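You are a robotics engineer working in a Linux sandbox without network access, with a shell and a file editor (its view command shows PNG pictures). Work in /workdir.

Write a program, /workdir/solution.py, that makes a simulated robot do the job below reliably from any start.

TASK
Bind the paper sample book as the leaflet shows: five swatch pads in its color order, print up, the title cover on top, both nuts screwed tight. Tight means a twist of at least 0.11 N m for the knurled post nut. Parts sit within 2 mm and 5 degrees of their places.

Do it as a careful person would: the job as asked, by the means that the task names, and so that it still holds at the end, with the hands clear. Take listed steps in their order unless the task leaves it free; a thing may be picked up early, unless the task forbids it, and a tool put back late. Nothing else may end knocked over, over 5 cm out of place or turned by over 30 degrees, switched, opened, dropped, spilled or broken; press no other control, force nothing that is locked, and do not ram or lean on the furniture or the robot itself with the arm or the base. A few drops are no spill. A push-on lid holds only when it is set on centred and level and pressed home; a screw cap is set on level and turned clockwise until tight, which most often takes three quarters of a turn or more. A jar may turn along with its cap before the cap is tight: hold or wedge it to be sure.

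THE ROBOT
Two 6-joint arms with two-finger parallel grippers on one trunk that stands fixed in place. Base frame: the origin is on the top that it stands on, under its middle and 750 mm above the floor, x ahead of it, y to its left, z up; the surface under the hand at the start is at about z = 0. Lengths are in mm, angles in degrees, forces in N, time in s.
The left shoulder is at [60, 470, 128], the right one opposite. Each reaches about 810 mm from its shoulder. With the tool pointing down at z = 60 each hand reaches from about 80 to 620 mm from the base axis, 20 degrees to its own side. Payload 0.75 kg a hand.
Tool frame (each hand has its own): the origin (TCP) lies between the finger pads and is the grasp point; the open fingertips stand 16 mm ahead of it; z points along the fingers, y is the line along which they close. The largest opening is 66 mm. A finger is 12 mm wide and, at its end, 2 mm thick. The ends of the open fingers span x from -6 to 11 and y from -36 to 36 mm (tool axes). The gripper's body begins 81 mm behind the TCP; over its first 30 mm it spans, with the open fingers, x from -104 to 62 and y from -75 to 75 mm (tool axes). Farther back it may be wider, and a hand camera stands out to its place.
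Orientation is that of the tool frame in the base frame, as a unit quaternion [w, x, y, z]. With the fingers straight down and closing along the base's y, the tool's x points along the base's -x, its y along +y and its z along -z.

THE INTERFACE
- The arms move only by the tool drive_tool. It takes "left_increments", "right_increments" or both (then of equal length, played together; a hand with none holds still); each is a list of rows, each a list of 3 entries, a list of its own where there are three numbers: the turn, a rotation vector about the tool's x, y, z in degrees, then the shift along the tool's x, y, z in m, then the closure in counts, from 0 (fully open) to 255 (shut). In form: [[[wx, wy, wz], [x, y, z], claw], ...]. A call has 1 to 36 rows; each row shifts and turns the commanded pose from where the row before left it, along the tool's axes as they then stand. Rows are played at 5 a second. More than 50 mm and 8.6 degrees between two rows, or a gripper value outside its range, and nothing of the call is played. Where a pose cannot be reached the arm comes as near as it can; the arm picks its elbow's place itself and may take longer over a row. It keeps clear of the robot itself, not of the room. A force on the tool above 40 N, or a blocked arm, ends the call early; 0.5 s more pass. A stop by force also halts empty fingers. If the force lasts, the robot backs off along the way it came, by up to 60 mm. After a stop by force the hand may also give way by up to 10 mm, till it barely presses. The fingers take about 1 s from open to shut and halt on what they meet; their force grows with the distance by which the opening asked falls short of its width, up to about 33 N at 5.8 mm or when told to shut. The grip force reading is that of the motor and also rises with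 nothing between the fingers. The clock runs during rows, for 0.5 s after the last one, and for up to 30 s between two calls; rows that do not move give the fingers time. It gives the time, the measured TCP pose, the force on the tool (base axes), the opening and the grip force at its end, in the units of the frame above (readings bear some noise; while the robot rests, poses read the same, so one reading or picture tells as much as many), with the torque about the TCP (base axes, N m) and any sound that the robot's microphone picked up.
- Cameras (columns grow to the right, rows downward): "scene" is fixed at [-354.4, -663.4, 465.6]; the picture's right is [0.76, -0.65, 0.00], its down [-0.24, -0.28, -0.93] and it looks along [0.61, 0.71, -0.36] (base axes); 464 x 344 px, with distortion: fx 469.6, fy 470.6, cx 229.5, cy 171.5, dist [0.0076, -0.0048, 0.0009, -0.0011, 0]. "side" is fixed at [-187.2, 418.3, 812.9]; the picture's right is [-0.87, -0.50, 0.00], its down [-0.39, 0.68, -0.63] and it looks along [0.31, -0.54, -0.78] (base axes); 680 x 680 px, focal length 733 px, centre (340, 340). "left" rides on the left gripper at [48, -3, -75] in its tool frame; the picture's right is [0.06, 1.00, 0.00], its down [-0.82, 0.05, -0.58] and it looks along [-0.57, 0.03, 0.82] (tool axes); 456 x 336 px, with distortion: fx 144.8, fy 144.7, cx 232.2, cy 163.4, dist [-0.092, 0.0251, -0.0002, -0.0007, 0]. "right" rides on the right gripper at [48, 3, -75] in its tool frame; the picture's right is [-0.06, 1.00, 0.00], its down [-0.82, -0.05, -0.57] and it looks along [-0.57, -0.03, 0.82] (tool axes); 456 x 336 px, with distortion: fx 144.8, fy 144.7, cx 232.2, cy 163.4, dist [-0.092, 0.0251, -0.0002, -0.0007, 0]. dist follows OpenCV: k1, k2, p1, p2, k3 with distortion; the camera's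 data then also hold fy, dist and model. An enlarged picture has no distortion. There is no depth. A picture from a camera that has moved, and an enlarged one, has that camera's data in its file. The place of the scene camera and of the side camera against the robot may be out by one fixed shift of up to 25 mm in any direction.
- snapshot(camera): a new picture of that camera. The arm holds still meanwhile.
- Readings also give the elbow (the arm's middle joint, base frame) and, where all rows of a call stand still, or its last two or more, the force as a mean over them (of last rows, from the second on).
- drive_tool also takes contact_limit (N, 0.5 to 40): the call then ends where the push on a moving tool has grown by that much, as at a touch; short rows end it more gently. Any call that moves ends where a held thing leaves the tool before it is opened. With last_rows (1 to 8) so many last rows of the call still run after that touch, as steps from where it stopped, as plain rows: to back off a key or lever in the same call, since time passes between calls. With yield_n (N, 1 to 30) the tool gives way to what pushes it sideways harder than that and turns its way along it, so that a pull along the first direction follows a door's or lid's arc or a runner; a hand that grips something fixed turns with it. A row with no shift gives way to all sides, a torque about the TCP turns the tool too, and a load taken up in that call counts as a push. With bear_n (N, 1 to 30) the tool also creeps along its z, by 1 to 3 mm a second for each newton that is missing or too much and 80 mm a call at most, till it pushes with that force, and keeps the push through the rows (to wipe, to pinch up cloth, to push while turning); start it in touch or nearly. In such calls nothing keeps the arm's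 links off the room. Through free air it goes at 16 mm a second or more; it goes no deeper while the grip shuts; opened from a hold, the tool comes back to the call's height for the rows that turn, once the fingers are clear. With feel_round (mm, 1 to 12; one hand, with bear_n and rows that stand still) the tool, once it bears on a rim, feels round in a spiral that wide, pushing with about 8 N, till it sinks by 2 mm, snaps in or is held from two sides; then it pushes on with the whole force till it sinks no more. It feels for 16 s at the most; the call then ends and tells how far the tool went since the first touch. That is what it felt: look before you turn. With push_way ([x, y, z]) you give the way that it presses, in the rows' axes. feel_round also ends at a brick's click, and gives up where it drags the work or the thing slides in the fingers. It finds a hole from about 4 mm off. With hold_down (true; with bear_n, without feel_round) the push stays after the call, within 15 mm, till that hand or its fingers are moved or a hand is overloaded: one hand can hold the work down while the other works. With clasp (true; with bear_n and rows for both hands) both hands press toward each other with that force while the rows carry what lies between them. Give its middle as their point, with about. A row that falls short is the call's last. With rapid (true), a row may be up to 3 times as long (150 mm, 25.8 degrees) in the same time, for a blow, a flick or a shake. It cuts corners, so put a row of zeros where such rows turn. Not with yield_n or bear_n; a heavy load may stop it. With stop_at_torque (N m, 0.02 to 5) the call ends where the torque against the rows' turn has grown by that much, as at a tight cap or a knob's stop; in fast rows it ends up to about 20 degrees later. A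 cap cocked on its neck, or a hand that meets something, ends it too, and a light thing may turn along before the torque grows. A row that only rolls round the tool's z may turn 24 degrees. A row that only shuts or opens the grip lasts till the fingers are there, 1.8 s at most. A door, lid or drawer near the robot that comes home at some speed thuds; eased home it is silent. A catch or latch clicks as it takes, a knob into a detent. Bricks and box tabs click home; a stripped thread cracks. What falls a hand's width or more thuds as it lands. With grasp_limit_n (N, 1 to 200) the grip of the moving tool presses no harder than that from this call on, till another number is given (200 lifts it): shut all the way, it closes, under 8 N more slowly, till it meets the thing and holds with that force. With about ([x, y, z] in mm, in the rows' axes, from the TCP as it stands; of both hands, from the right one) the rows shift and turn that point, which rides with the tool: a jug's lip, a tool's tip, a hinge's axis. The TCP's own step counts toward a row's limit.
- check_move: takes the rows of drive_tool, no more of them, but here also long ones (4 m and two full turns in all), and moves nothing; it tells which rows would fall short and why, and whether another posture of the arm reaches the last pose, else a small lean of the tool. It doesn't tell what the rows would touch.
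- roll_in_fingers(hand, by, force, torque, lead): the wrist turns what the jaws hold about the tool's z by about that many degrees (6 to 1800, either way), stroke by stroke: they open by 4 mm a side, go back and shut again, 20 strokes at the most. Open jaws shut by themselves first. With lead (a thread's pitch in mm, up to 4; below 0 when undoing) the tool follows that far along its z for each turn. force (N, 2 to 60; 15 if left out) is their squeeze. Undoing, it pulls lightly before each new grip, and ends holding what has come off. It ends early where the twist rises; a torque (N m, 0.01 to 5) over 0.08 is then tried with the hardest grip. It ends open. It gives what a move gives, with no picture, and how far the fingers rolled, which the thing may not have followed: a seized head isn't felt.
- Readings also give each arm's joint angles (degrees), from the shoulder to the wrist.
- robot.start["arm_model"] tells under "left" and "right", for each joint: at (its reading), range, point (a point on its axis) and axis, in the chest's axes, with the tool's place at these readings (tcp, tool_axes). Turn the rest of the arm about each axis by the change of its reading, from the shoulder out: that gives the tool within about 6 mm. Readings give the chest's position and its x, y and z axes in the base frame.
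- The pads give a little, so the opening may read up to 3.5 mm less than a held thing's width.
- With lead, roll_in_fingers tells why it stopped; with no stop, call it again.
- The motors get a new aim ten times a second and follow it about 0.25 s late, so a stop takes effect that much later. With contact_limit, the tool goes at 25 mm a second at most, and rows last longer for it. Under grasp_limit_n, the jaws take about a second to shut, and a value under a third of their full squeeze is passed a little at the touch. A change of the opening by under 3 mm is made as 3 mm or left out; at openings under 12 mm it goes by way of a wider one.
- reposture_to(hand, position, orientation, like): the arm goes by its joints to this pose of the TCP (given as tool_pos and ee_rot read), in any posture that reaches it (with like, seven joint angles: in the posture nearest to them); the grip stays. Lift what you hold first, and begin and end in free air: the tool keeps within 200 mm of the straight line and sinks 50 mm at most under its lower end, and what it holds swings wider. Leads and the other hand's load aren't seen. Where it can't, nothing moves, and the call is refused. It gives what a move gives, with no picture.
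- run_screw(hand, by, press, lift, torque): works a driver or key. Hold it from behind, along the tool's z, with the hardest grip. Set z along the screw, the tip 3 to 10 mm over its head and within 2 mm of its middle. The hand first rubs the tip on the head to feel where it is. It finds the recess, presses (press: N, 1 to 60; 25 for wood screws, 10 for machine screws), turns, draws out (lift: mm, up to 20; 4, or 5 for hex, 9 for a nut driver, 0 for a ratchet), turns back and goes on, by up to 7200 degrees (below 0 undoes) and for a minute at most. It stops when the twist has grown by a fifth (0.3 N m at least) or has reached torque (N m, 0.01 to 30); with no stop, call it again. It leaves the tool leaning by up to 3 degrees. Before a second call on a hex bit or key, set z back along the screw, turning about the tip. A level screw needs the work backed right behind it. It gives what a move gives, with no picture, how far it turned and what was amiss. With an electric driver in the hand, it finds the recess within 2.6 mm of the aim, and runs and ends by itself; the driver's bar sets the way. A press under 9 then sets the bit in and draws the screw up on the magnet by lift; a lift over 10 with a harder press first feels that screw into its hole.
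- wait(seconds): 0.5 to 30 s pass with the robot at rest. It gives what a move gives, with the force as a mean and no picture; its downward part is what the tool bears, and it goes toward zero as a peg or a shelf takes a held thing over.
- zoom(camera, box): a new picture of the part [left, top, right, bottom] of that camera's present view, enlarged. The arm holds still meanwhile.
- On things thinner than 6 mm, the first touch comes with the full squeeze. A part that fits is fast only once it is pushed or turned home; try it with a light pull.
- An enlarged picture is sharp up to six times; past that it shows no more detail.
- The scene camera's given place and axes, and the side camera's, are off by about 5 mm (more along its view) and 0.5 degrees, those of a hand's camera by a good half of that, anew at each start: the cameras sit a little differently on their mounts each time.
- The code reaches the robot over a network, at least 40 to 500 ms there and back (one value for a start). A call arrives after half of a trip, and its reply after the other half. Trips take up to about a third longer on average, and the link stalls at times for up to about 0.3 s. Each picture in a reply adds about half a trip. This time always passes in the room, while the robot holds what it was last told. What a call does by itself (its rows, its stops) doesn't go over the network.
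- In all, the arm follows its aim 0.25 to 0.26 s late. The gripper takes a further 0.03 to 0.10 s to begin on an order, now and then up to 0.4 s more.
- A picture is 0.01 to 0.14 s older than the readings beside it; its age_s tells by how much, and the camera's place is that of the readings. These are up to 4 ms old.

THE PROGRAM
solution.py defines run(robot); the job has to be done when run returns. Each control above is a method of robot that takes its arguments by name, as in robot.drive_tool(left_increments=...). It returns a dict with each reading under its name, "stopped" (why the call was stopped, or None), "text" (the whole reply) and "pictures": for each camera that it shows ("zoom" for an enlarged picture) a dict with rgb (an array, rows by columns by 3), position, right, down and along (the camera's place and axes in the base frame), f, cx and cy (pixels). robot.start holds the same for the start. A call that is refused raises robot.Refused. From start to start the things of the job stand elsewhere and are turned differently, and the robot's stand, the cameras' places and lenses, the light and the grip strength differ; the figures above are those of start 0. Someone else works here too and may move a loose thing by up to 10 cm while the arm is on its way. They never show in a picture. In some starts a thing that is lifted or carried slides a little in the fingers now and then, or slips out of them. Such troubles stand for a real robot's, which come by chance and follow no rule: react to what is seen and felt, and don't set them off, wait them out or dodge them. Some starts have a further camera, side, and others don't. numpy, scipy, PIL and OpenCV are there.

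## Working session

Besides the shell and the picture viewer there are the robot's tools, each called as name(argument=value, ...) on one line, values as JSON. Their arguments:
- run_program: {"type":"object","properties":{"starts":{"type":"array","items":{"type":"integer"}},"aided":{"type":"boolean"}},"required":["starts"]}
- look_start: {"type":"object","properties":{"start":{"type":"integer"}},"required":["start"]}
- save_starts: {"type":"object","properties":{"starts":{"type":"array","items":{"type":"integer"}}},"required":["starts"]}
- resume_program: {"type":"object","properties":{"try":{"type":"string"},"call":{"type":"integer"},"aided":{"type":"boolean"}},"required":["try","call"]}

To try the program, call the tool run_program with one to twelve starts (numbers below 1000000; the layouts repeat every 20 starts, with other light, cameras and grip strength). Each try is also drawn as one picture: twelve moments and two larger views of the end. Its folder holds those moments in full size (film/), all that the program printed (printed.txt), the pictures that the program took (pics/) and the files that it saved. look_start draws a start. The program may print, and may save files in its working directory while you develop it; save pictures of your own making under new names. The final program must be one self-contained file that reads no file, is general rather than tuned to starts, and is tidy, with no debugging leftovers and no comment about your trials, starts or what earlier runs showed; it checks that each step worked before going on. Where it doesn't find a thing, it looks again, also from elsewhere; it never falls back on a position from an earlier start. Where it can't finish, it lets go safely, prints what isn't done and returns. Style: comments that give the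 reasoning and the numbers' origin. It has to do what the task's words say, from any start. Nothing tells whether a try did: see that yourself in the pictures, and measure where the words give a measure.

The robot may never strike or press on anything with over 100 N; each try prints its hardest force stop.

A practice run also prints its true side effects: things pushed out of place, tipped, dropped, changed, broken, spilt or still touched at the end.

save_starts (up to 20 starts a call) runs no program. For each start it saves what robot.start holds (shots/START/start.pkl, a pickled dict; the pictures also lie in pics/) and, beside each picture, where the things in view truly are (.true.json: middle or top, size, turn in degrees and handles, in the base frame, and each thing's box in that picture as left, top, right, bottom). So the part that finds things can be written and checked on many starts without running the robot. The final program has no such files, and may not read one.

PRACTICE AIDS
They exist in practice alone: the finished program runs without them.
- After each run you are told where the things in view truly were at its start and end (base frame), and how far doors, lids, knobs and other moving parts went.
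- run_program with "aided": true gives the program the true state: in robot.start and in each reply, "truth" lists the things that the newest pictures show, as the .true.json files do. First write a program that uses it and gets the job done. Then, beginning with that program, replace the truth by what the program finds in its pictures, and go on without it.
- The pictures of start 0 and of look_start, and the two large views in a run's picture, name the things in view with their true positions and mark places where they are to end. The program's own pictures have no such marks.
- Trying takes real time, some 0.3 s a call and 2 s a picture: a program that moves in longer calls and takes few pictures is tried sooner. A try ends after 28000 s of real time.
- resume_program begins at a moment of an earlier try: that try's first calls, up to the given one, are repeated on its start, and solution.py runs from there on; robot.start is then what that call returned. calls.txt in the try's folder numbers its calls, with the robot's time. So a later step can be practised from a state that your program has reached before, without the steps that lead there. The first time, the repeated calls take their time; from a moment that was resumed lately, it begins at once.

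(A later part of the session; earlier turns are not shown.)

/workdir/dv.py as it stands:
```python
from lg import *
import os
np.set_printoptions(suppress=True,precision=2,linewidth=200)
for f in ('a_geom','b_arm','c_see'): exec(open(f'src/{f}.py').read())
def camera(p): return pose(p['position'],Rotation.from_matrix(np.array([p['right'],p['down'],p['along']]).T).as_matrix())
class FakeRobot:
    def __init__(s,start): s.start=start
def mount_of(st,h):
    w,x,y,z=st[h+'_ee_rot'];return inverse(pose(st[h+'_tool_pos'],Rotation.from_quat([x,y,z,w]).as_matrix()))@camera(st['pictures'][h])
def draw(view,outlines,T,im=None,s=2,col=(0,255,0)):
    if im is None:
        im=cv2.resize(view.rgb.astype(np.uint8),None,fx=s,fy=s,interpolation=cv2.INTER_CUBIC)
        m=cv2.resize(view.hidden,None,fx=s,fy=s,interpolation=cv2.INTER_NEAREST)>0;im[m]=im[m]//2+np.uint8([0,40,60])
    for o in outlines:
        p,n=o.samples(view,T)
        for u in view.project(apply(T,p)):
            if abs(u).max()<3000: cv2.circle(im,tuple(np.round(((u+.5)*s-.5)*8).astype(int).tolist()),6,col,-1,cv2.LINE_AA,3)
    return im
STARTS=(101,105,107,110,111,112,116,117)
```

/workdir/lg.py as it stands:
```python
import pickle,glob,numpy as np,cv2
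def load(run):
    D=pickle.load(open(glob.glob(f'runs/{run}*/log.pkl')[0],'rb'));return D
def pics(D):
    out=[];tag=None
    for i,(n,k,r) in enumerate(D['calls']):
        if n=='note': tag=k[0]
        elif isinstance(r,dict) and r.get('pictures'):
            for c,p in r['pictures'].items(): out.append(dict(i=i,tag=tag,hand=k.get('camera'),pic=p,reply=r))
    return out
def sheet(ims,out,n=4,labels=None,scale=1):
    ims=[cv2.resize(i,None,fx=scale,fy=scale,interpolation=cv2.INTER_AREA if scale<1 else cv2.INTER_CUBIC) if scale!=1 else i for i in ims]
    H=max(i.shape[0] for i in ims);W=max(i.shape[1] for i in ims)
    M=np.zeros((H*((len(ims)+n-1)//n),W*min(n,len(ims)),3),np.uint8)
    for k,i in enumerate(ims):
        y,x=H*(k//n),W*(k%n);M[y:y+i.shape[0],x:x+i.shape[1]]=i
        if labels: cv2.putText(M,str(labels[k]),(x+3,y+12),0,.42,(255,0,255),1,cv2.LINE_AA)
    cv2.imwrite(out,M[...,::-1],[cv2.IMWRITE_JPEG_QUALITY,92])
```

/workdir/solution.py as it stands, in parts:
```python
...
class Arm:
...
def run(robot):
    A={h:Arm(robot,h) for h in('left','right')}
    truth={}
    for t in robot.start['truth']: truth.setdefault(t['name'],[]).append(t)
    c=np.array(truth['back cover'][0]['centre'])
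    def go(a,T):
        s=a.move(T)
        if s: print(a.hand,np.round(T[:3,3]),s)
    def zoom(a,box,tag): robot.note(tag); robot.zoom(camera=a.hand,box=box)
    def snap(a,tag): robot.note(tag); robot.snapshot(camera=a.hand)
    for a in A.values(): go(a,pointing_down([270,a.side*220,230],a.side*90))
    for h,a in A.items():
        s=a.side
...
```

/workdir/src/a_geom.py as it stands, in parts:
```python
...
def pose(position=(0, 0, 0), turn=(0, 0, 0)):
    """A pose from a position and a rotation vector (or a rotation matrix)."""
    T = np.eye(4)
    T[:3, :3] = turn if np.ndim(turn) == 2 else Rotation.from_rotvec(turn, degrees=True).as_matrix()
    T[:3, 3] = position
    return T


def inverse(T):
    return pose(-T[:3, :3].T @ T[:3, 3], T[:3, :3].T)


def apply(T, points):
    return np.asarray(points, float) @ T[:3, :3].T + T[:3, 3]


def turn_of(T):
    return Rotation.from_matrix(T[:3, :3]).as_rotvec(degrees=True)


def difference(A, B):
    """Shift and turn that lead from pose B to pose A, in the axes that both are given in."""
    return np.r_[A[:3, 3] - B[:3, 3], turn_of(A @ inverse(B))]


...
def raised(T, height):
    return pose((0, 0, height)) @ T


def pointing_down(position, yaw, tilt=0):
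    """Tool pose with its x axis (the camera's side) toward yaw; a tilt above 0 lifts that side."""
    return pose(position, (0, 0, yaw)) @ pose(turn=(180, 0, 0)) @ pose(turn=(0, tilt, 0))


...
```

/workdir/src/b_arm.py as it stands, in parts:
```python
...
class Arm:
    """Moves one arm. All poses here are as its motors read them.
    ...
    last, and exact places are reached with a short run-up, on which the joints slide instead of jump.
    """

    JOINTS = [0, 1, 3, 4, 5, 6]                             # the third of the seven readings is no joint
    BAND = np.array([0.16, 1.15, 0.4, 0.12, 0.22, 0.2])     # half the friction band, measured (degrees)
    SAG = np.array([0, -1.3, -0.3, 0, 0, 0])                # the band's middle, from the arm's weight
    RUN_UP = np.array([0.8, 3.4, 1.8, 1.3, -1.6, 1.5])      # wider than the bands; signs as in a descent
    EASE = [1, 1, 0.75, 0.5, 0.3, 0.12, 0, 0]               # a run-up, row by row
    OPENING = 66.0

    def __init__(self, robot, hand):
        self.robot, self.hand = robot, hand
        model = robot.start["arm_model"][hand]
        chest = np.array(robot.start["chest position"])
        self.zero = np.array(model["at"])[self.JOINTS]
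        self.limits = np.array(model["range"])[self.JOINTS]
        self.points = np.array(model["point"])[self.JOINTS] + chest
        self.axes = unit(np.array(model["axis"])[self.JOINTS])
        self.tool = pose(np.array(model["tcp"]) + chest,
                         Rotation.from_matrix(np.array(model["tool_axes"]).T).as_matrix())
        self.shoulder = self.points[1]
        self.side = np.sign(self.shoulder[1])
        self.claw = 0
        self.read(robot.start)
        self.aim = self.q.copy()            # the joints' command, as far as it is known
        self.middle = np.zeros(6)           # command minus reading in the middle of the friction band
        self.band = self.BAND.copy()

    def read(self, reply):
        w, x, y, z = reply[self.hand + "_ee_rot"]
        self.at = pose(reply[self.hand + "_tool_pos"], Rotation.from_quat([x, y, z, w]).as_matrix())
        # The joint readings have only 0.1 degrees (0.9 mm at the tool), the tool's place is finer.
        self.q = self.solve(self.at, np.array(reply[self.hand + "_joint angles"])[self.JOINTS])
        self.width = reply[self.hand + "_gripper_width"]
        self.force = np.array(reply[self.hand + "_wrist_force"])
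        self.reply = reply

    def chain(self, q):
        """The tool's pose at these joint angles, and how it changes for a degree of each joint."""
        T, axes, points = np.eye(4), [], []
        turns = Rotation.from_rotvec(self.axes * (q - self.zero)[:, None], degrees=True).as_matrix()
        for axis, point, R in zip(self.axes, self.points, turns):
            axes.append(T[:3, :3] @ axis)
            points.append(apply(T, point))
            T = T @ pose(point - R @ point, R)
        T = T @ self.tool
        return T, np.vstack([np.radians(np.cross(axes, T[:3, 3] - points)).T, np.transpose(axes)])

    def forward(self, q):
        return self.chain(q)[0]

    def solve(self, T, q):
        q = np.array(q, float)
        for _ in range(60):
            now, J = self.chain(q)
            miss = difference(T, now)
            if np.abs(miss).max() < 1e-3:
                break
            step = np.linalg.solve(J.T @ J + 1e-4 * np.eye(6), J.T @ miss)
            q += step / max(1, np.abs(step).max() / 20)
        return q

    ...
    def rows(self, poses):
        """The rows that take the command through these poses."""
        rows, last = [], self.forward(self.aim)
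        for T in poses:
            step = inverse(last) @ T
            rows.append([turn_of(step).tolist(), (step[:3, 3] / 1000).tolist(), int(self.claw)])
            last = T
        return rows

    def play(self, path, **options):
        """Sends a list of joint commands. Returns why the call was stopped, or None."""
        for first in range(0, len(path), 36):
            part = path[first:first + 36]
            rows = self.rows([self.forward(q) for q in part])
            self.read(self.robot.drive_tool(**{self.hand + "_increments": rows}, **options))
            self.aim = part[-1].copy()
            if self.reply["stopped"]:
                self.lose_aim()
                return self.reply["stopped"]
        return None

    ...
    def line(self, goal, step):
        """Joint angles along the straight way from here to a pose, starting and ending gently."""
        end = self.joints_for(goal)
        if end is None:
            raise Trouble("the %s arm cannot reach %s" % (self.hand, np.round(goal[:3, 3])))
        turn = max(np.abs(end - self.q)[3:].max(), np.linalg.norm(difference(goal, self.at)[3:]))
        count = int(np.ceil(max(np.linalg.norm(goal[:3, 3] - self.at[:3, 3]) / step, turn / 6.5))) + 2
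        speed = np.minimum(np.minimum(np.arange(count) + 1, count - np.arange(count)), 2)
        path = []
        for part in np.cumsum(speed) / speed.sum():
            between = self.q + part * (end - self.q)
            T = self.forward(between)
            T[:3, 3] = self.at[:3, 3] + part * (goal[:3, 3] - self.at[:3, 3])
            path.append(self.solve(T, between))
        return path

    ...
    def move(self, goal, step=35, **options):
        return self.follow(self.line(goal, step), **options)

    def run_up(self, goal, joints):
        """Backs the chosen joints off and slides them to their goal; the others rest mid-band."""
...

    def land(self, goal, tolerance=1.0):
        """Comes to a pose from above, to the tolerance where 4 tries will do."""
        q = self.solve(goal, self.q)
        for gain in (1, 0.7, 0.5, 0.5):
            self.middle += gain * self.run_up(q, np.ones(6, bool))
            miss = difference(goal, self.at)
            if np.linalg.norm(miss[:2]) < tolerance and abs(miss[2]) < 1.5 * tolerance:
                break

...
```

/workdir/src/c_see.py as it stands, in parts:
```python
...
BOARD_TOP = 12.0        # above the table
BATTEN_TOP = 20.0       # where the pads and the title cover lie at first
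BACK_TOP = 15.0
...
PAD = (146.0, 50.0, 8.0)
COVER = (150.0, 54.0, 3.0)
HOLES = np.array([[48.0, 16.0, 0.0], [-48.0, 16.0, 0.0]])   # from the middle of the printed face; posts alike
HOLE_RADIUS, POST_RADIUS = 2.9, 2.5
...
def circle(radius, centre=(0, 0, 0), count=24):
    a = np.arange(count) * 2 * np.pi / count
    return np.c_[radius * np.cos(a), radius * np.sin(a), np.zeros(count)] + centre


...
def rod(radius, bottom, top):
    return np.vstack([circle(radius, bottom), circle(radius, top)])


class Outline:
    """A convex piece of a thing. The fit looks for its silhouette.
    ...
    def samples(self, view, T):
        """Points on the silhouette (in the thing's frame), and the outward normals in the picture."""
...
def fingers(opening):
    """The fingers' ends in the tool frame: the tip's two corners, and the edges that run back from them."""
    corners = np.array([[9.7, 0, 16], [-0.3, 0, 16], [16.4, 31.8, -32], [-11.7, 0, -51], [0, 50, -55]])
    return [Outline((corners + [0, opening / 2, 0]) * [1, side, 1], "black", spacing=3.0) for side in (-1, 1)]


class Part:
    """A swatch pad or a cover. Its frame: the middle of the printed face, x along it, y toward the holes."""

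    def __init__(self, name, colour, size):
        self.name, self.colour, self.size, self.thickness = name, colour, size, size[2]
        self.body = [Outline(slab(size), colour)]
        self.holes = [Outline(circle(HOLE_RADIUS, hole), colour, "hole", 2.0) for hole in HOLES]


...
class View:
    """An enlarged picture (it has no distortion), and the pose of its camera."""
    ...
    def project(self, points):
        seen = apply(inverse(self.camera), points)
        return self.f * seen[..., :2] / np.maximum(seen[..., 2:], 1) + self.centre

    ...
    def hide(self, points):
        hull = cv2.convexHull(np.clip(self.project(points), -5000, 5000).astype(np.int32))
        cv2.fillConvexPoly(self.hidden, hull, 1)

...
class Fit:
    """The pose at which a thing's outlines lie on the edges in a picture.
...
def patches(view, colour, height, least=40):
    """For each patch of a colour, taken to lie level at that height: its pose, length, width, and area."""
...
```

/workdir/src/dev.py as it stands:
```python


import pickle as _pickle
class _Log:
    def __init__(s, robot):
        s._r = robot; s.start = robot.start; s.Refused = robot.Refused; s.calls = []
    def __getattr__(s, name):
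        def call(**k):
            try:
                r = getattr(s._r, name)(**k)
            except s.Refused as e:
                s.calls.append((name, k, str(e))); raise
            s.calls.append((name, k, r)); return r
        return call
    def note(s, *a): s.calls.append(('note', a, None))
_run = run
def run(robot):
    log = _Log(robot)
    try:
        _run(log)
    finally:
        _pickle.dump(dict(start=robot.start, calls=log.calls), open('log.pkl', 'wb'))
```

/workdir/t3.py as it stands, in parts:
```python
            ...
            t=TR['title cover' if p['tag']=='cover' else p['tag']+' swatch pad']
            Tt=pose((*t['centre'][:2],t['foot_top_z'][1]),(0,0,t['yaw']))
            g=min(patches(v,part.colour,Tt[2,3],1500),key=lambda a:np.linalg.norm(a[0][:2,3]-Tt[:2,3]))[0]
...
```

```bash
cd /workdir && python3 - <<'E'
s=open('src/b_arm.py').read()
s=s.replace('''        self.claw = 0
        self.read(robot.start)''','''        self.claw = 0
        self.bend = np.zeros(6)             # by so much the joints truly stand off their readings
        self.read(robot.start)''')
s=s.replace('''        self.at = pose(reply[self.hand + "_tool_pos"], Rotation.from_quat([x, y, z, w]).as_matrix())
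        # The joint readings have only 0.1 degrees (0.9 mm at the tool), the tool's place is finer.
        self.q = self.solve(self.at, np.array(reply[self.hand + "_joint angles"])[self.JOINTS])
''','''        self.as_read = pose(reply[self.hand + "_tool_pos"], Rotation.from_quat([x, y, z, w]).as_matrix())
        # The joint readings have only 0.1 degrees (0.9 mm at the tool), the tool's place is finer.
        self.q = self.solve(self.as_read, np.array(reply[self.hand + "_joint angles"])[self.JOINTS], bent=False)
''')
s=s.replace('''    def chain(self, q):''','''    @property
    def at(self):
        return self.forward(self.q)

    def chain(self, q, bent=True):''')
s=s.replace('''        T = T @ self.tool
        return''','''        T = T @ self.tool
        if bent:
            T[:3, :3] = pose(turn=self.bend @ axes)[:3, :3] @ T[:3, :3]
        return''')
s=s.replace('''    def forward(self, q):
        return self.chain(q)[0]

    def solve(self, T, q):''','''    def forward(self, q, bent=True):
        return self.chain(q, bent)[0]

    def solve(self, T, q, bent=True):''')
s=s.replace("now, J = self.chain(q)\n","now, J = self.chain(q, bent)\n")
s=s.replace("rows, last = [], self.forward(self.aim)","rows, last = [], self.forward(self.aim, bent=False)")
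s=s.replace("rows = self.rows([self.forward(q) for q in part])","rows = self.rows([self.forward(q, bent=False) for q in part])")
s=s.replace('''        turn = max(np.abs(end - self.q)[3:].max(), np.linalg.norm(difference(goal, self.at)[3:]))
        count = int(np.ceil(max(np.linalg.norm(goal[:3, 3] - self.at[:3, 3]) / step, turn / 6.5))) + 2''','''        way = difference(goal, self.at)
        turn = max(np.abs(end - self.q)[3:].max(), np.linalg.norm(way[3:]))
        count = int(np.ceil(max(np.linalg.norm(way[:3]) / step, turn / 6.5))) + 2''')
s=s.replace("T[:3, 3] = self.at[:3, 3] + part * (goal[:3, 3] - self.at[:3, 3])","T[:3, 3] = goal[:3, 3] - (1 - part) * way[:3]")
i=s.index('    def land(')
s=s[:i]+'''    def hover(self, goal, height, points, tolerance):
        """Comes to rest so far over a pose that the shoulder joint alone can bring the tool down to it.

        points (tool frame) are to arrive within the tolerance, sideways. The wrist joints make up for what
        the big joints miss, as their levers are short. Returns the shoulder's angle at the pose."""
        q = self.solve(goal, self.q)
        above = q + self.SHOULDER * height / self.chain(q)[1][2, 1]

        def misses(q_now):
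            there = self.forward(np.where(self.SHOULDER, q, q_now))
            return (apply(there, points) - apply(goal, points))[:, :2]

        def worst(q_now):
            return np.linalg.norm(misses(q_now), axis=1).max()

        self.move(raised(self.forward(above), 10))
        for attempt in range(10):
            aim, joints = above, np.ones(6, bool)
            if attempt and abs(self.at[2, 3] - goal[2, 3] - height) < 2 and worst(self.q) < 3:
                nudge = least_squares(lambda x: np.r_[misses(self.q + np.r_[0, 0, 0, x]).ravel(), 0.1 * x],
                                      np.zeros(3)).x
                aim, joints = self.q + np.r_[0, 0, 0, nudge], np.r_[0, 0, 0, np.abs(nudge) > [0.04, 0.04, 0.15]] > 0
            self.middle += (1 if attempt == 0 else 0.6) * self.run_up(aim, joints)
            if worst(self.q) < tolerance and abs(self.at[2, 3] - goal[2, 3] - height) < 2:
                break
        self.note('hover', attempt, worst(self.q), self.at[2, 3] - goal[2, 3])  #DEV
        return q[1]

    def sink(self, angle):
        """Lowers the tool by the shoulder joint alone, the others held by their friction."""
        self.run_up(self.SHOULDER * angle, self.SHOULDER)

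    def level(self, thing):
        """Corrects the bend of the wrist by a thing (tool frame) that is known to lie level."""
        for _ in range(2):
            T, J = self.chain(self.q)
            turn = np.degrees(np.cross((T @ thing)[:3, 2], (0, 0, 1)))
            self.bend[3:5] += np.linalg.lstsq(J[3:5, 3:5], turn[:2], rcond=0.1)[0]

    def grip(self, width, force=None):
        """Sets the opening, or shuts (width 0) with that force."""
        self.claw = round(255 * (1 - width / self.OPENING))
        self.play([self.aim] * 3, **({"grasp_limit_n": force} if force else {}))

    def note(self, *a):  #DEV
        if hasattr(self.robot, 'calls'): self.robot.note(*a)  #DEV
'''
s=s.replace("    OPENING = 66.0\n","    SHOULDER = np.arange(6) == 1\n    OPENING = 66.0\n")
open('src/b_arm.py','w').write(s)
E
cat > src/d_hand.py <<'E'


# ---------------------------------------------------------------- a hand with its camera

class Hand(Arm):
    """Things are measured in the tool frame and at close range, where the arm's own errors drop out."""

    NEAR = (70, 0, 396, 240)        # the part of the picture that shows a whole pad, in the fingers or under them

    def __init__(self, robot, hand):
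        super().__init__(robot, hand)
        picture = robot.start["pictures"][hand]
        axes = Rotation.from_matrix(np.transpose([picture["right"], picture["down"], picture["along"]]))
        self.mount = inverse(self.as_read) @ pose(picture["position"], axes.as_matrix())
        self.mount_known = False

    def look(self, box=NEAR, tag=None):
        """An enlarged picture, with the fingers masked out."""
        self.read(self.robot.wait(seconds=0.5))
        self.note(tag, self.q.copy(), self.bend.copy(), self.mount.copy(), self.width)  #DEV
        picture = self.robot.zoom(camera=self.hand, box=list(box))["pictures"]["zoom"]
        if not self.mount_known:
            # The camera sits some 3 mm off its given place; its own fingers show by how much.
            fit = Fit(View(picture, self.mount), fingers(self.width), np.eye(4), [3, 3, 3, 0.01, 0.01, 0.01])
            if fit.share > 0.8 and fit.count > 100:
                self.mount, self.mount_known = inverse(fit.T) @ self.mount, True
        view = View(picture, self.at @ self.mount)
        margin = 1.5 if self.mount_known else 6
        for finger in fingers(self.width - 2 * margin):
            view.hide(apply(self.at, finger.corners + [margin, 0, margin]))
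        return view
E
cat > src/x2.py <<'E'

def P(*a): print(*[np.round(x,2) if isinstance(x,(np.ndarray,float)) else x for x in a])
def post_outlines(low):
    return [Outline(np.vstack([rod(POST_RADIUS,h+[0,0,low],h+[0,0,49.1]),circle(1.6,h+[0,0,50])]),'brass','edge',1.5) for h in HOLES]
def run(robot):
    np.set_printoptions(suppress=True,linewidth=200)
    H={h:Hand(robot,h) for h in('left','right')}
    truth={}
    for t in robot.start['truth']: truth.setdefault(t['name'],[]).append(t)
    def tp(n,z=None):
        t=truth[n][0];return pose((*t['centre'][:2],z or t['foot_top_z'][1]),(0,0,t['yaw']))
    for a in H.values(): a.move(pointing_down([270,a.side*270,230],a.side*90));a.look(tag='survey')
    back=Part('back','navy',COVER);top=back;low=0
    S={h:tp('back cover',15) for h in H}
    last=None
    for name,h in(('purple','left'),('green','left'),('yellow','right'),('orange','right'),('red','left'),('title','right' if S['left'][1,3]<-15 else 'left')):
        a=H[h]
        if last and last is not a: last.move(pointing_down([270,last.side*270,230],last.side*90))
        last=a
        part=Part(name,'navy',COVER) if name=='title' else Part(name,name,PAD)
        G=pose((0,0,-8+16),(0,0,180 if a.side>0 else 0))@pose((-2.5,0,0),(180,0,0))   # tool in part frame
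        def hoverpose(): return S[h]@pose((0,0,50+5+part.thickness))@G
        a.move(raised(hoverpose(),30))
        for k in range(3):
            if k: a.hover(raised(hoverpose(),-5),5,np.zeros((1,3)),2)
            v=a.look(tag='stack')
            g=S[h]@pose((0,0,low))
            if k==0 and name in('purple','yellow'):
                g2=min(patches(v,top.colour,g[2,3],1500),key=lambda x:np.linalg.norm(x[0][:2,3]-g[:2,3]))[0]
                g=g2 if abs(turn_of(inverse(g)@g2)[2])<90 else g2@pose(turn=(0,0,180))
            f=Fit(v,top.body,g,[15,15,15,5,5,10])
            X=inverse(a.at)@f.T;a.level(X);new=a.at@X@pose((0,0,-low))
            P(name,'stack',f.share,difference(new,S[h]),a.bend[3:5]);S[h]=new
            if k: break
        Sq,SX=a.q.copy(),inverse(a.at)@S[h]
        a.move(raised(a.at,35))
        T=tp('title cover' if name=='title' else name+' swatch pad')
        for k in range(2):
            if k==0: a.move(raised(T@G,90))
            a.move(raised(T@G,50))
            v=a.look(tag='part')
            g=min(patches(v,part.colour,T[2,3],1500),key=lambda x:np.linalg.norm(x[0][:2,3]-T[:2,3]))[0]
            if abs(turn_of(inverse(T)@g)[2])>90: g=g@pose(turn=(0,0,180))
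            f=Fit(v,part.body,g,[15,15,15,5,5,10]);f=Fit(v,part.body+part.holes,f.T,[3]*6,(4,2.5,2.5))
            X=inverse(a.at)@f.T;a.level(X);new=a.at@X
            d=difference(new,T);P(name,'part',f.share,d,a.bend[3:5]);T=new
            if np.linalg.norm(d[:2])<12: break
        a.sink(a.hover(T@G,14,np.array([[48.,0,0],[-48,0,0]]),1.2))
        P('  at grip',difference(a.at,T@G))
        a.grip(0,12);P('  width',a.width,a.reply[h+'_grip_force'],a.reply['stopped'])
        a.move(raised(a.at,90),step=20)
        def inhand(I):
            v=a.look(tag='held');f=Fit(v,part.body,a.at@I,[4,2,4,1,5,2]);f=Fit(v,part.body+part.holes,f.T,[3]*6,(4,2.5,2.5))
            I=inverse(a.at)@f.T;P('  held',f.share,difference(inverse(I),G),a.width);return I
        I=inhand(inverse(G))
        S[h]=a.forward(Sq)@SX
        contact=lambda: S[h]@pose((0,0,50+part.thickness))@inverse(I)
        a.move(raised(contact(),40))
        I=inhand(I)
        ang=a.hover(contact(),5,apply(I,HOLES-[0,0,part.thickness]),.45)
        I=inhand(I)
        rel=lambda: difference(inverse(S[h])@a.at@I,pose((0,0,50+part.thickness)))
        P('  hover',rel(),robot.calls[-4][1][:4])
        a.sink(ang+(-9)/a.chain(a.q)[1][2,1])
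        I=inhand(I);P('  sunk',rel(),a.force)
        if rel()[2]<-4:
            a.move(S[h]@pose((0,0,low+part.thickness+1.5))@inverse(I),step=5)
            I=inhand(I);P('  down',rel(),a.force,'want',low-50)
        a.grip(66);a.look(tag='open')
        a.move(raised(a.at,max(110-a.at[2,3],10)),step=15)
        top=part;low+=part.thickness
    a.look(tag='end')
    a.move(pointing_down([270,a.side*270,230],a.side*90))
E
cat > mk.sh <<'E'
#!/bin/bash
# usage: mk.sh tail...   -> solution.py (dev build)
cd /workdir; cat src/a_geom.py src/b_arm.py src/c_see.py src/d_hand.py "$@" src/dev.py > solution.py; python3 -m py_compile solution.py
E
chmod +x mk.sh; ./mk.sh src/x2.py
```

```text
(no output)
```

run_program(starts=[5], aided=true)

```text
start 5: the program ran to its end; ended at 503 s after 260 calls; force stops 0; side effects: none; picture: runs/009_start5/film.png
truly, at the start (base frame, mm): purple swatch pad middle [322.0, 190.0, 24.0], turned -87.0 degrees; green swatch pad middle [152.0, 181.0, 24.0], turned -87.0 degrees; yellow swatch pad middle [178.0, -269.0, 24.0], turned -87.0 degrees; orange swatch pad middle [348.0, -259.0, 24.0], turned 93.0 degrees; red swatch pad middle [237.0, 186.0, 24.0], turned 93.0 degrees; title cover middle [335.0, -34.0, 21.0], turned -87.0 degrees; knurled post nut middle [58.0, -139.0, 7.0], turned 139.0 degrees; knurled post nut middle [133.0, -164.0, 19.0], turned -37.0 degrees; white swatch pad middle [263.0, -264.0, 24.0], turned -87.0 degrees; leaflet middle [518.0, 11.0, 133.0], turned -90.0 degrees; sample book board middle [250.0, -39.0, 10.0], turned -87.0 degrees; back cover middle [225.0, -40.0, 38.0], turned -87.0 degrees
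truly, at the end (base frame, mm): purple swatch pad middle [186.0, -44.0, 20.0], turned -86.0 degrees; green swatch pad middle [206.0, -49.0, 27.0], turned -86.0 degrees; yellow swatch pad middle [208.0, -48.0, 35.0], turned -86.0 degrees; orange swatch pad middle [210.0, -47.0, 42.0], turned -86.0 degrees; red swatch pad middle [211.0, -46.0, 50.0], turned -86.0 degrees; title cover middle [212.0, -45.0, 62.0], turned -85.0 degrees; knurled post nut middle [58.0, -139.0, 7.0], turned 139.0 degrees; knurled post nut middle [133.0, -164.0, 19.0], turned -37.0 degrees; white swatch pad middle [263.0, -264.0, 24.0], turned -87.0 degrees; back cover middle [226.0, -41.0, 38.0], turned -87.0 degrees; sample book board middle [250.0, -39.0, 10.0], turned -87.0 degrees; leaflet middle [518.0, 11.0, 133.0], turned -90.0 degrees; tied bouquet middle [513.0, 622.0, 221.0], turned -90.0 degrees; glass jar middle [497.0, 615.0, 79.0], turned -90.0 degrees
.4
  sunk [ 0.57 -0.16 -8.89 -0.15 -1.15  0.07] [-1.8 -4.   0.1]
  held 0.97 [-1.14 -0.1   0.47 -0.97  0.17  0.09] 49.4
  down [ -0.33   1.85 -32.9    0.03  -0.32  -0.07] [0.4 0.9 3.3] want -34.0
orange stack 0.98 [ 2.71  0.57 -1.48 -0.8   2.07 -0.14] [-1.71  1.29]
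orange stack 0.99 [2.29 0.53 0.25 0.   0.   0.98] [-4.39  0.13]
orange part 1.0 [-1.86  3.55  1.09 -0.   -0.   -2.01] [-2.    1.68]
  at grip [-0.68 -1.45 -2.29 -0.31  0.31  0.25]
  width 49.4 10.0 None
  held 0.94 [-1.38 -0.3  -2.    0.09  0.19  0.09] 49.4
  held 0.99 [-1.42 -0.27 -1.99 -0.18  0.11  0.09] 49.4
  held 0.98 [-1.39 -0.23 -2.06 -0.26  0.17  0.09] 49.4
  hover [-0.77 -0.16  7.02 -0.62  0.27  0.02] ('hover', 9, np.float64(0.599402598419273), np.float64(6.9655454443083045))
  held 0.98 [-1.36 -0.25 -2.1  -0.22  0.22  0.11] 49.4
  sunk [-0.4   0.37 -4.84 -1.09 -1.    0.01] [-3.  -6.3 -0.9]
  held 0.98 [-1.4  -0.28 -2.19 -0.1   0.25  0.09] 49.4
  down [ -0.77   1.8  -24.08  -0.11   0.12   0.18] [1.2 0.9 3.3] want -26.0
red stack 0.19 [-1.22 -2.77  1.22 -0.57  0.76 -0.57] [-4.03 -0.11]
red stack 1.0 [-18.6    0.79  -0.76  -0.     0.     0.17] [-7.37 -0.27]
red part 1.0 [-2.89 -5.6   2.15 -0.    0.   -3.45] [-3.1   1.66]
  at grip [ 0.17  0.9  -2.95  0.11  0.37 -0.07]
  width 49.4 10.1 None
  held 0.94 [ 0.85  0.06 -2.64  0.55  0.15 -0.1 ] 49.4
  held 0.92 [ 0.88  0.01 -2.68  0.77  0.13 -0.09] 49.4
  held 0.97 [ 0.85  0.09 -2.73  0.39  0.18 -0.11] 49.4
  hover [ 1.45  0.67  4.66  1.08 -0.77  0.08] ('hover', 9, np.float64(1.5288739694164402), np.float64(4.5714729113901456))
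  held 1.0 [ 0.87  0.02 -2.81  0.66  0.11 -0.11] 49.4
  sunk [ 0.3   0.73 -9.43  0.25  0.68  0.26] [-2.   7.9 -0.3]
  held 0.98 [ 0.86  0.04 -2.79  0.54  0.06 -0.1 ] 49.4
  down [ -0.03  -0.45 -15.19   0.1    0.15   0.3 ] [  5.  -12.6   0.8] want -18.0
title stack 0.99 [ 8.08  4.2   0.03  0.72 -2.62  0.96] [-5.2  -1.38]
title stack 0.99 [-1.15 -1.15 -0.65 -0.   -0.    0.52] [-5.79 -0.82]
title part 1.0 [-1.96  2.43  1.39  0.    0.   -2.27] [-1.72  1.17]
  at grip [ 0.19 -0.43  1.31 -0.    0.17  0.01]
  width 53.4 9.2 None
  held 0.88 [ 0.32 -0.2  -1.71 -0.73 -0.35 -0.15] 53.4
  held 0.87 [ 0.39 -0.17 -1.68 -0.9  -0.34 -0.14] 53.4
  held 0.96 [ 0.45 -0.09 -1.75 -1.15 -0.33 -0.13] 53.4
  hover [-0.56 -0.07  4.46  0.51  0.57 -0.04] ('hover', 9, np.float64(0.2705445024528659), np.float64(4.3999469378292275))
  held 0.93 [ 1.34 -0.13 -1.49 -1.13  5.84 -0.05] 53.4
  sunk [-0.96 -0.02 -2.64  0.15 -6.09 -0.06] [-2.4 -4.6  7.4]
```

```bash
cd /workdir && head -48 runs/009_start5/printed.txt; cat > t1.py <<'E'
from dv import *
import sys
D=load(sys.argv[1])
P=pics(D)
if len(sys.argv)>2: P=eval('P[%s]'%sys.argv[2])
sheet([p['pic']['rgb'] for p in P],'v/t1.jpg',4 if len(P)<=16 else 6,[p['hand'][0]+' '+str(p['tag'])+' %d'%p['i'] for p in P],1 if len(P)<=16 else .66)
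E
python3 t1.py 009 1:17
```

```text
purple stack 0.9 [-5.94 -6.68  3.14  0.    0.   -3.  ] [-0.88  0.11]
purple stack 0.91 [ 0.88  1.43 -0.53 -0.    0.    0.25] [-1.31  1.01]
purple part 1.0 [-3.45 -2.34  1.93 -0.    0.   -2.9 ] [-1.95  1.62]
  at grip [ 0.35 -1.16 -0.33 -0.41  0.03 -0.11]
  width 49.4 10.0 None
  held 0.94 [ 0.99  0.17 -0.78 -0.04 -0.42 -0.37] 49.4
  held 1.0 [ 1.05  0.14 -0.65 -0.08 -0.28 -0.34] 49.4
  held 1.0 [ 1.02  0.14 -0.68  0.   -0.28 -0.32] 49.4
  hover [ 0.32  0.11  5.51  0.11 -0.48  0.04] ('hover', 0, np.float64(0.13111060848224046), np.float64(5.510792160249878))
  held 1.0 [ 1.23  0.32 -1.67 -1.38  0.65 -0.38] 49.4
  sunk [ 0.2   0.02  0.57  1.32 -0.76 -0.23] [-2.7  5.6  7.2]
green stack 0.32 [ 9.31 -1.16 -0.96 -0.78  0.42  1.14] [-1.26  1.  ]
green stack 0.36 [-0.54 -2.   -0.34  0.   -0.   -0.21] [-1.27  1.08]
green part 1.0 [-6.03 -3.61  2.35 -0.    0.   -3.01] [-2.17  1.39]
  at grip [ 0.33  0.21 -1.45 -0.05 -0.11 -0.1 ]
  width 49.4 9.8 None
  held 0.84 [-1.4   0.19 -2.63 -0.35  0.66  0.05] 49.4
  held 0.94 [-1.36  0.14 -2.65 -0.01  0.72  0.06] 49.4
  held 0.87 [-1.46  0.66 -2.94 -2.35  1.41  0.01] 49.4
  hover [ 0.59  0.13  5.    2.41 -1.45  0.02] ('hover', 7, np.float64(0.2223756784065807), np.float64(4.762871440688727))
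  held 0.93 [-1.28  0.5  -4.03 -2.59  1.25 -0.09] 49.5
  sunk [ 0.67 -0.21  2.21  2.48 -0.8   0.11] [-2.8  9.1  9.3]
yellow stack 0.98 [-22.7   -5.29   2.18   0.     0.    -1.07] [-2.58  1.05]
yellow stack 0.99 [-3.2  -1.4   1.52 -0.   -0.   -0.86] [0.08 2.59]
yellow part 1.0 [-3.67  3.91  0.97  0.    0.   -2.17] [-1.71  1.15]
  at grip [0.31 0.69 0.53 0.31 0.32 0.  ]
  width 49.4 9.7 None
  held 0.98 [-1.1  -0.05  0.69 -1.15  0.01  0.11] 49.4
  held 0.97 [-1.14 -0.07  0.68 -1.05 -0.01  0.08] 49.4
  held 0.95 [-1.15 -0.12  0.54 -0.79  0.07  0.07] 49.4
  hover [-1.03  0.43  5.95  0.26  0.56  0.1 ] ('hover', 1, np.float64(0.344848925586933), np.float64(5.863615288250841))
  held 0.98 [-1.09 -0.07  0.51 -0.99  0.09  0.08] 49.4
  sunk [ 0.57 -0.16 -8.89 -0.15 -1.15  0.07] [-1.8 -4.   0.1]
  held 0.97 [-1.14 -0.1   0.47 -0.97  0.17  0.09] 49.4
  down [ -0.33   1.85 -32.9    0.03  -0.32  -0.07] [0.4 0.9 3.3] want -34.0
orange stack 0.98 [ 2.71  0.57 -1.48 -0.8   2.07 -0.14] [-1.71  1.29]
orange stack 0.99 [2.29 0.53 0.25 0.   0.   0.98] [-4.39  0.13]
orange part 1.0 [-1.86  3.55  1.09 -0.   -0.   -2.01] [-2.    1.68]
  at grip [-0.68 -1.45 -2.29 -0.31  0.31  0.25]
  width 49.4 10.0 None
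  held 0.94 [-1.38 -0.3  -2.    0.09  0.19  0.09] 49.4
  held 0.99 [-1.42 -0.27 -1.99 -0.18  0.11  0.09] 49.4
  held 0.98 [-1.39 -0.23 -2.06 -0.26  0.17  0.09] 49.4
  hover [-0.77 -0.16  7.02 -0.62  0.27  0.02] ('hover', 9, np.float64(0.599402598419273), np.float64(6.9655454443083045))
  held 0.98 [-1.36 -0.25 -2.1  -0.22  0.22  0.11] 49.4
  sunk [-0.4   0.37 -4.84 -1.09 -1.    0.01] [-3.  -6.3 -0.9]
  held 0.98 [-1.4  -0.28 -2.19 -0.1   0.25  0.09] 49.4
  down [ -0.77   1.8  -24.08  -0.11   0.12   0.18] [1.2 0.9 3.3] want -26.0
```

View /workdir/v/t1.jpg

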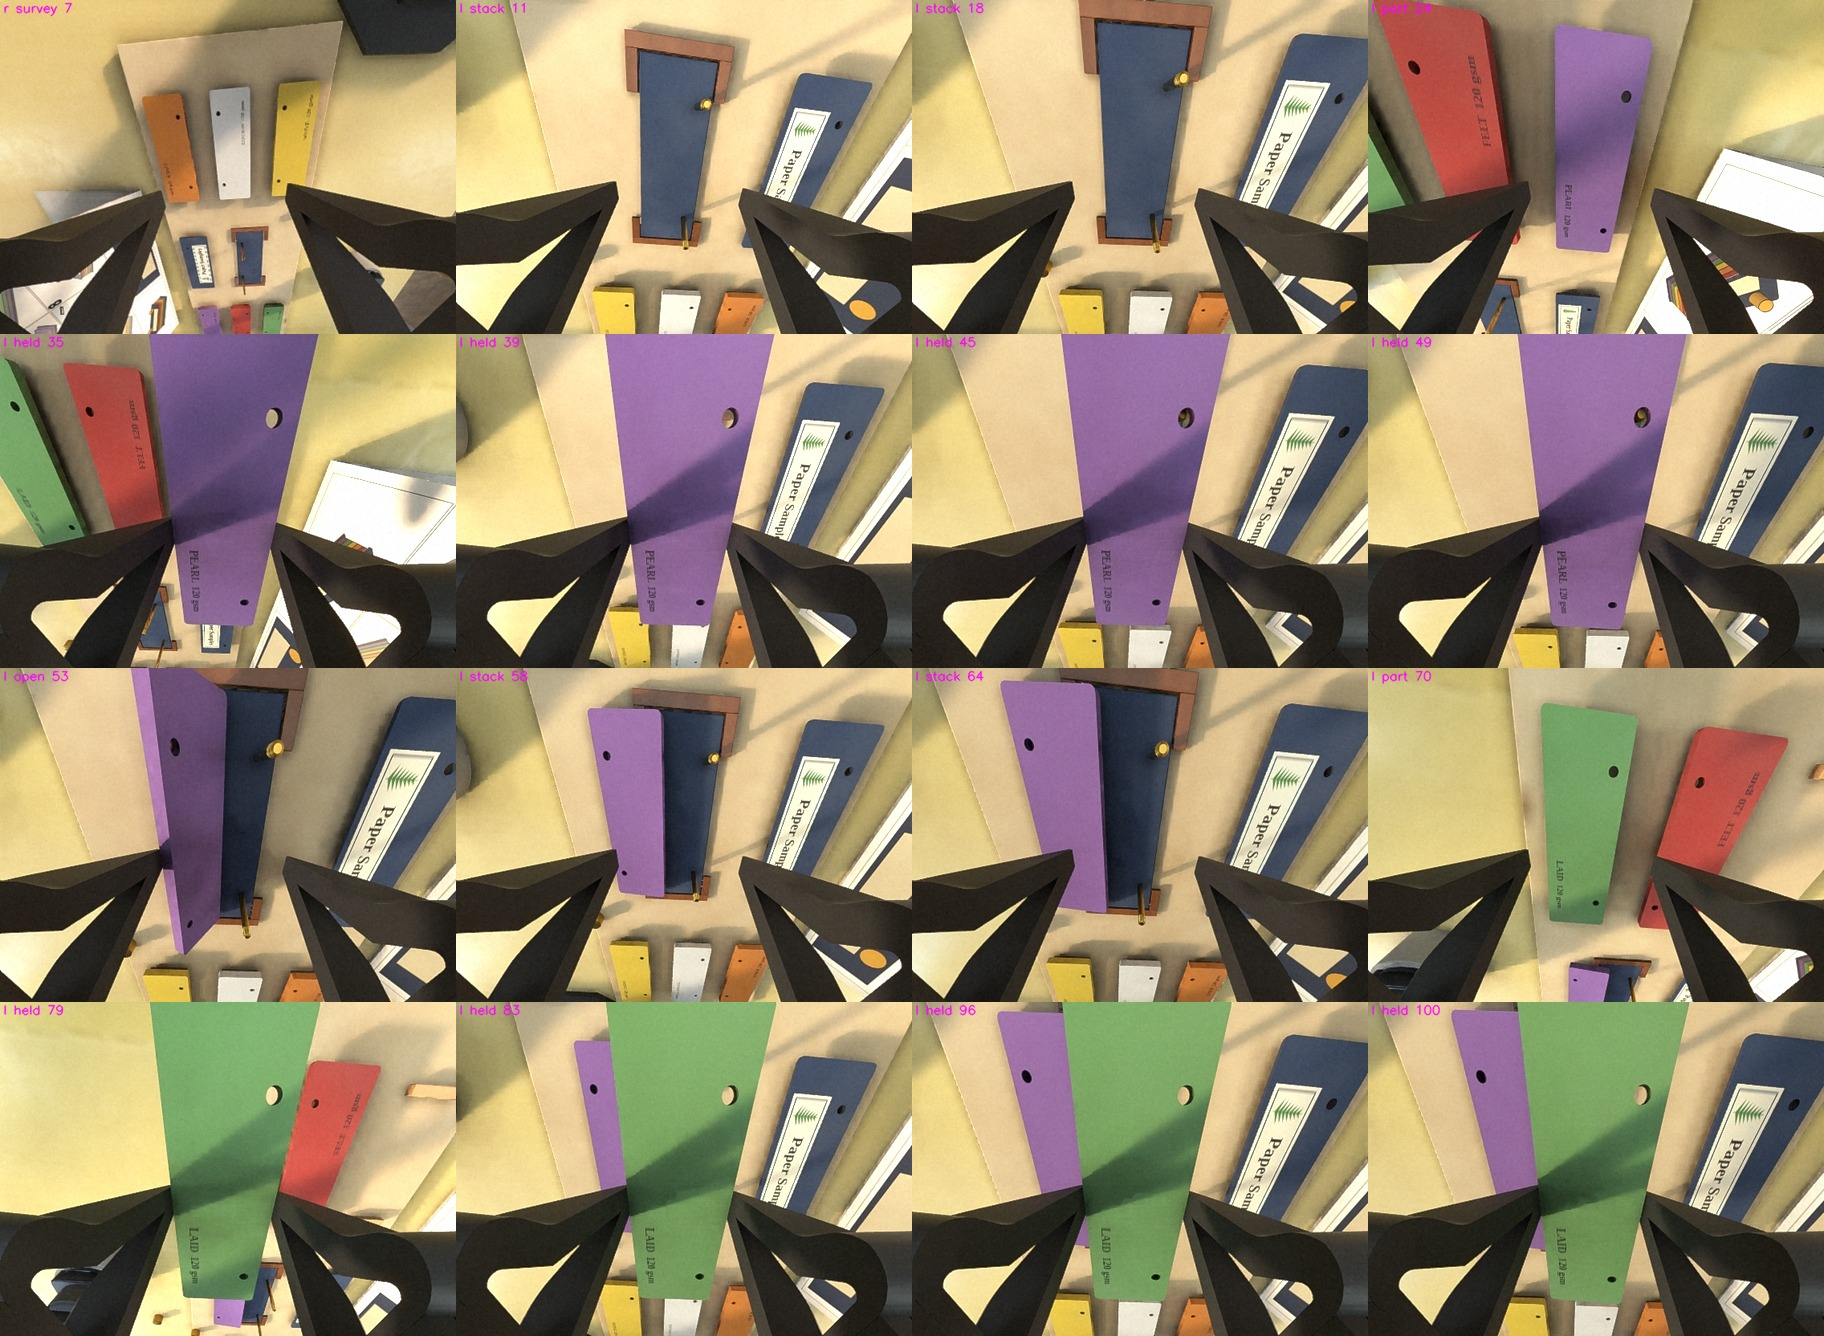

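```bash
cd /workdir && cat >> dv.py <<'E'
def looks(run):
    """(index, tag, hand, view, arm at pose) for logged looks of the new Hand class"""
    D=load(run);out=[];A={h:Arm(FakeRobot(D['start']),h) for h in('left','right')}
    for i,(n,k,r) in enumerate(D['calls']):
        if n=='zoom':
            note=D['calls'][i-1][1];a=A[k['camera']];tag,q,bend,mount,width=note[:5];a.bend=bend
            at=a.forward(q);v=View(r['pictures']['zoom'],at@mount)
            for f in fingers(width-3): v.hide(apply(at,f.corners+[1.5,0,1.5]))
            out.append(dict(i=i,tag=tag,hand=a.hand,v=v,at=at,q=q,bend=bend,mount=mount,width=width,pic=r['pictures']['zoom']))
    return {o['i']:o for o in out}
def crop(v,point,r=24,s=10,raw=None):
    u=np.round(v.project(point)).astype(int);im=cv2.copyMakeBorder((v.rgb if raw is None else raw).astype(np.uint8),200,200,200,200,0)
    im=cv2.resize(im[u[1]+200-r:u[1]+200+r,u[0]+200-r:u[0]+200+r],None,fx=s,fy=s,interpolation=cv2.INTER_CUBIC)
    def put(outs,T,col=(0,255,0)):
        for o in outs:
            for w in v.project(apply(T,o.samples(v,T)[0])):
                cv2.circle(im,tuple(np.round((w-u+r+.5)*s-.5).astype(int).tolist()),2,col,-1,cv2.LINE_AA)
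    return im,put
E
cat > t5.py <<'E'
from dv import *
L=looks('009')
def post_outlines(low):
    return [Outline(np.vstack([rod(POST_RADIUS,h+[0,0,low],h+[0,0,49.1]),circle(1.6,h+[0,0,50])]),'brass','edge',1.5) for h in HOLES]
back=Part('b','navy',COVER);pad=Part('p','purple',PAD)
v=L[18]['v'];g=pose((220,-45,17),(0,0,-90))
f=Fit(v,back.body,g,[15,15,15,5,5,10]);S=f.T;print(f.share,difference(S,g))
ims=[]
for pt in (HOLES[1]+[0,0,50],HOLES[0]+[0,0,30],[-75,27,0],[75,-27,0]):
    im,put=crop(v,apply(S,pt),raw=L[18]['pic']['rgb']);put(back.body+post_outlines(0),S);ims.append(im)
for i in (45,49):
    v=L[i]['v'];I=L[i]['at']@inverse(pose((0,0,8),(0,0,180))@pose((-2.5,0,0),(180,0,0)))
    T=Fit(v,pad.body+pad.holes,Fit(v,pad.body,I,[4,2,4,1,5,2]).T,[3]*6,(4,2.5,2.5)).T
    for k in(1,0):
        im,put=crop(v,apply(T,HOLES[k]),12,20,L[i]['pic']['rgb']);put(pad.holes,T);put([Outline(circle(1.6,h+[0,0,50]),spacing=1) for h in HOLES],S,(255,0,0));put(pad.holes,raised(T,-8),(0,255,255));ims.append(im)
sheet(ims,'v/t1.jpg',4)
E
python3 t5.py
```

```text
0.9078014184397163 [-0.24 -1.5   0.54 -1.03  0.16  0.3 ]
```

View /workdir/v/t1.jpg

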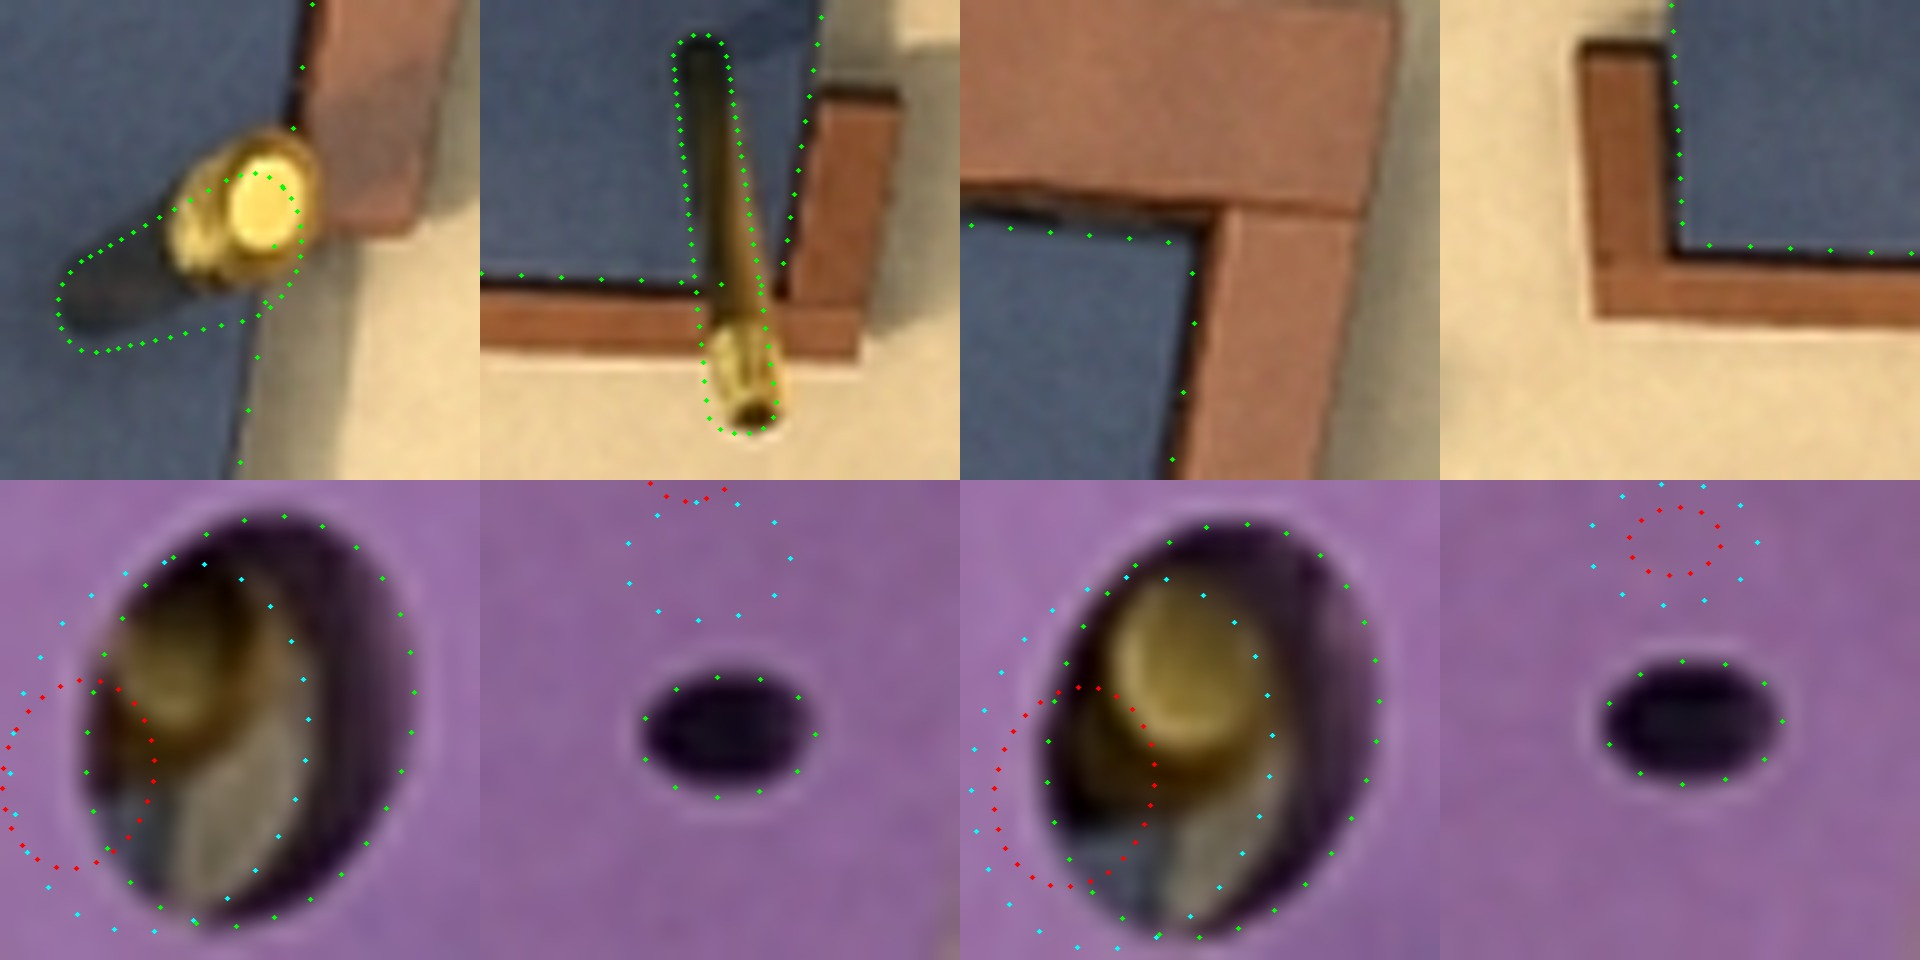

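```bash
cd /workdir && python3 - <<'E'
s=open('src/d_hand.py').read()
s=s.replace('''        """An enlarged picture, with the fingers masked out."""
        self.read(self.robot.wait(seconds=0.5))
''','''        """An enlarged picture, with the fingers masked out."""
        if not self.rested:
            self.read(self.robot.wait(seconds=0.5))
            self.rested = True
''')
s=s.replace('''        self.mount_known = False
''','''        self.mount_known = False
        self.lens = picture
''')
s+='''
    def look_closely(self, point, tag=None):
        """The sharpest enlargement (six times) round a point."""
        lens, seen = self.lens, apply(inverse(self.at @ self.mount), point)
        flat = seen[:2] / seen[2]
        flat *= 1 + np.polyval([0.025, -0.092, 0], flat @ flat)     # the lens's k2 and k1
        size = np.array(lens["rgb"].shape[1::-1])
        corner = np.clip(lens["f"] * flat + [lens["cx"], lens["cy"]] - size / 12, 0, size * 5 / 6)
        return self.look(np.round(np.r_[corner, corner + size / 6]).astype(int).tolist(), tag)
'''
open('src/d_hand.py','w').write(s)
s=open('src/b_arm.py').read()
s=s.replace("        self.reply = reply\n","        self.reply, self.rested = reply, False\n")
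open('src/b_arm.py','w').write(s)
E
cat > src/x3.py <<'E'
def P(*a): print(*[np.round(x,2) if isinstance(x,(np.ndarray,float)) else x for x in a])
def run(robot):
    H={h:Hand(robot,h) for h in('left','right')}
    t=[t for t in robot.start['truth'] if t['name']=='back cover'][0]
    for a in H.values(): a.move(pointing_down([270,a.side*270,230],a.side*90));a.look(tag='survey')
    top=Part('back','navy',COVER)
    for a in H.values():
        S=pose((*t['centre'][:2],15),(0,0,t['yaw']))
        G=pose((0,0,-8+16),(0,0,180 if a.side>0 else 0))@pose((-2.5,0,0),(180,0,0))
        for k in range(2):
            a.move(S@pose((0,0,63+(30 if k==0 else 0)))@G)
            v=a.look(tag='stack')
            g2=min(patches(v,top.colour,15,1500),key=lambda x:np.linalg.norm(x[0][:2,3]-S[:2,3]))[0]
            g=g2 if abs(turn_of(inverse(S)@g2)[2])<90 else g2@pose(turn=(0,0,180))
            X=inverse(a.at)@Fit(v,top.body,g,[15,15,15,5,5,10]).T;a.level(X);S=a.at@X
        for hole in HOLES: a.look_closely(apply(S,hole+[0,0,44]),'post')
        a.move(raised(a.at,50))
        a.move(a.at@pose((0,0,0)))
        if a.side<0:
            a.move(pointing_down(apply(S,[40,-10,62]),183));a.look(tag='side');a.look_closely(apply(S,HOLES[0]+[0,0,40]),'post side')
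            a.move(raised(a.at,50))
        a.move(pointing_down([270,a.side*270,230],a.side*90))
E
./mk.sh src/x3.py
```

```text
(no output)
```

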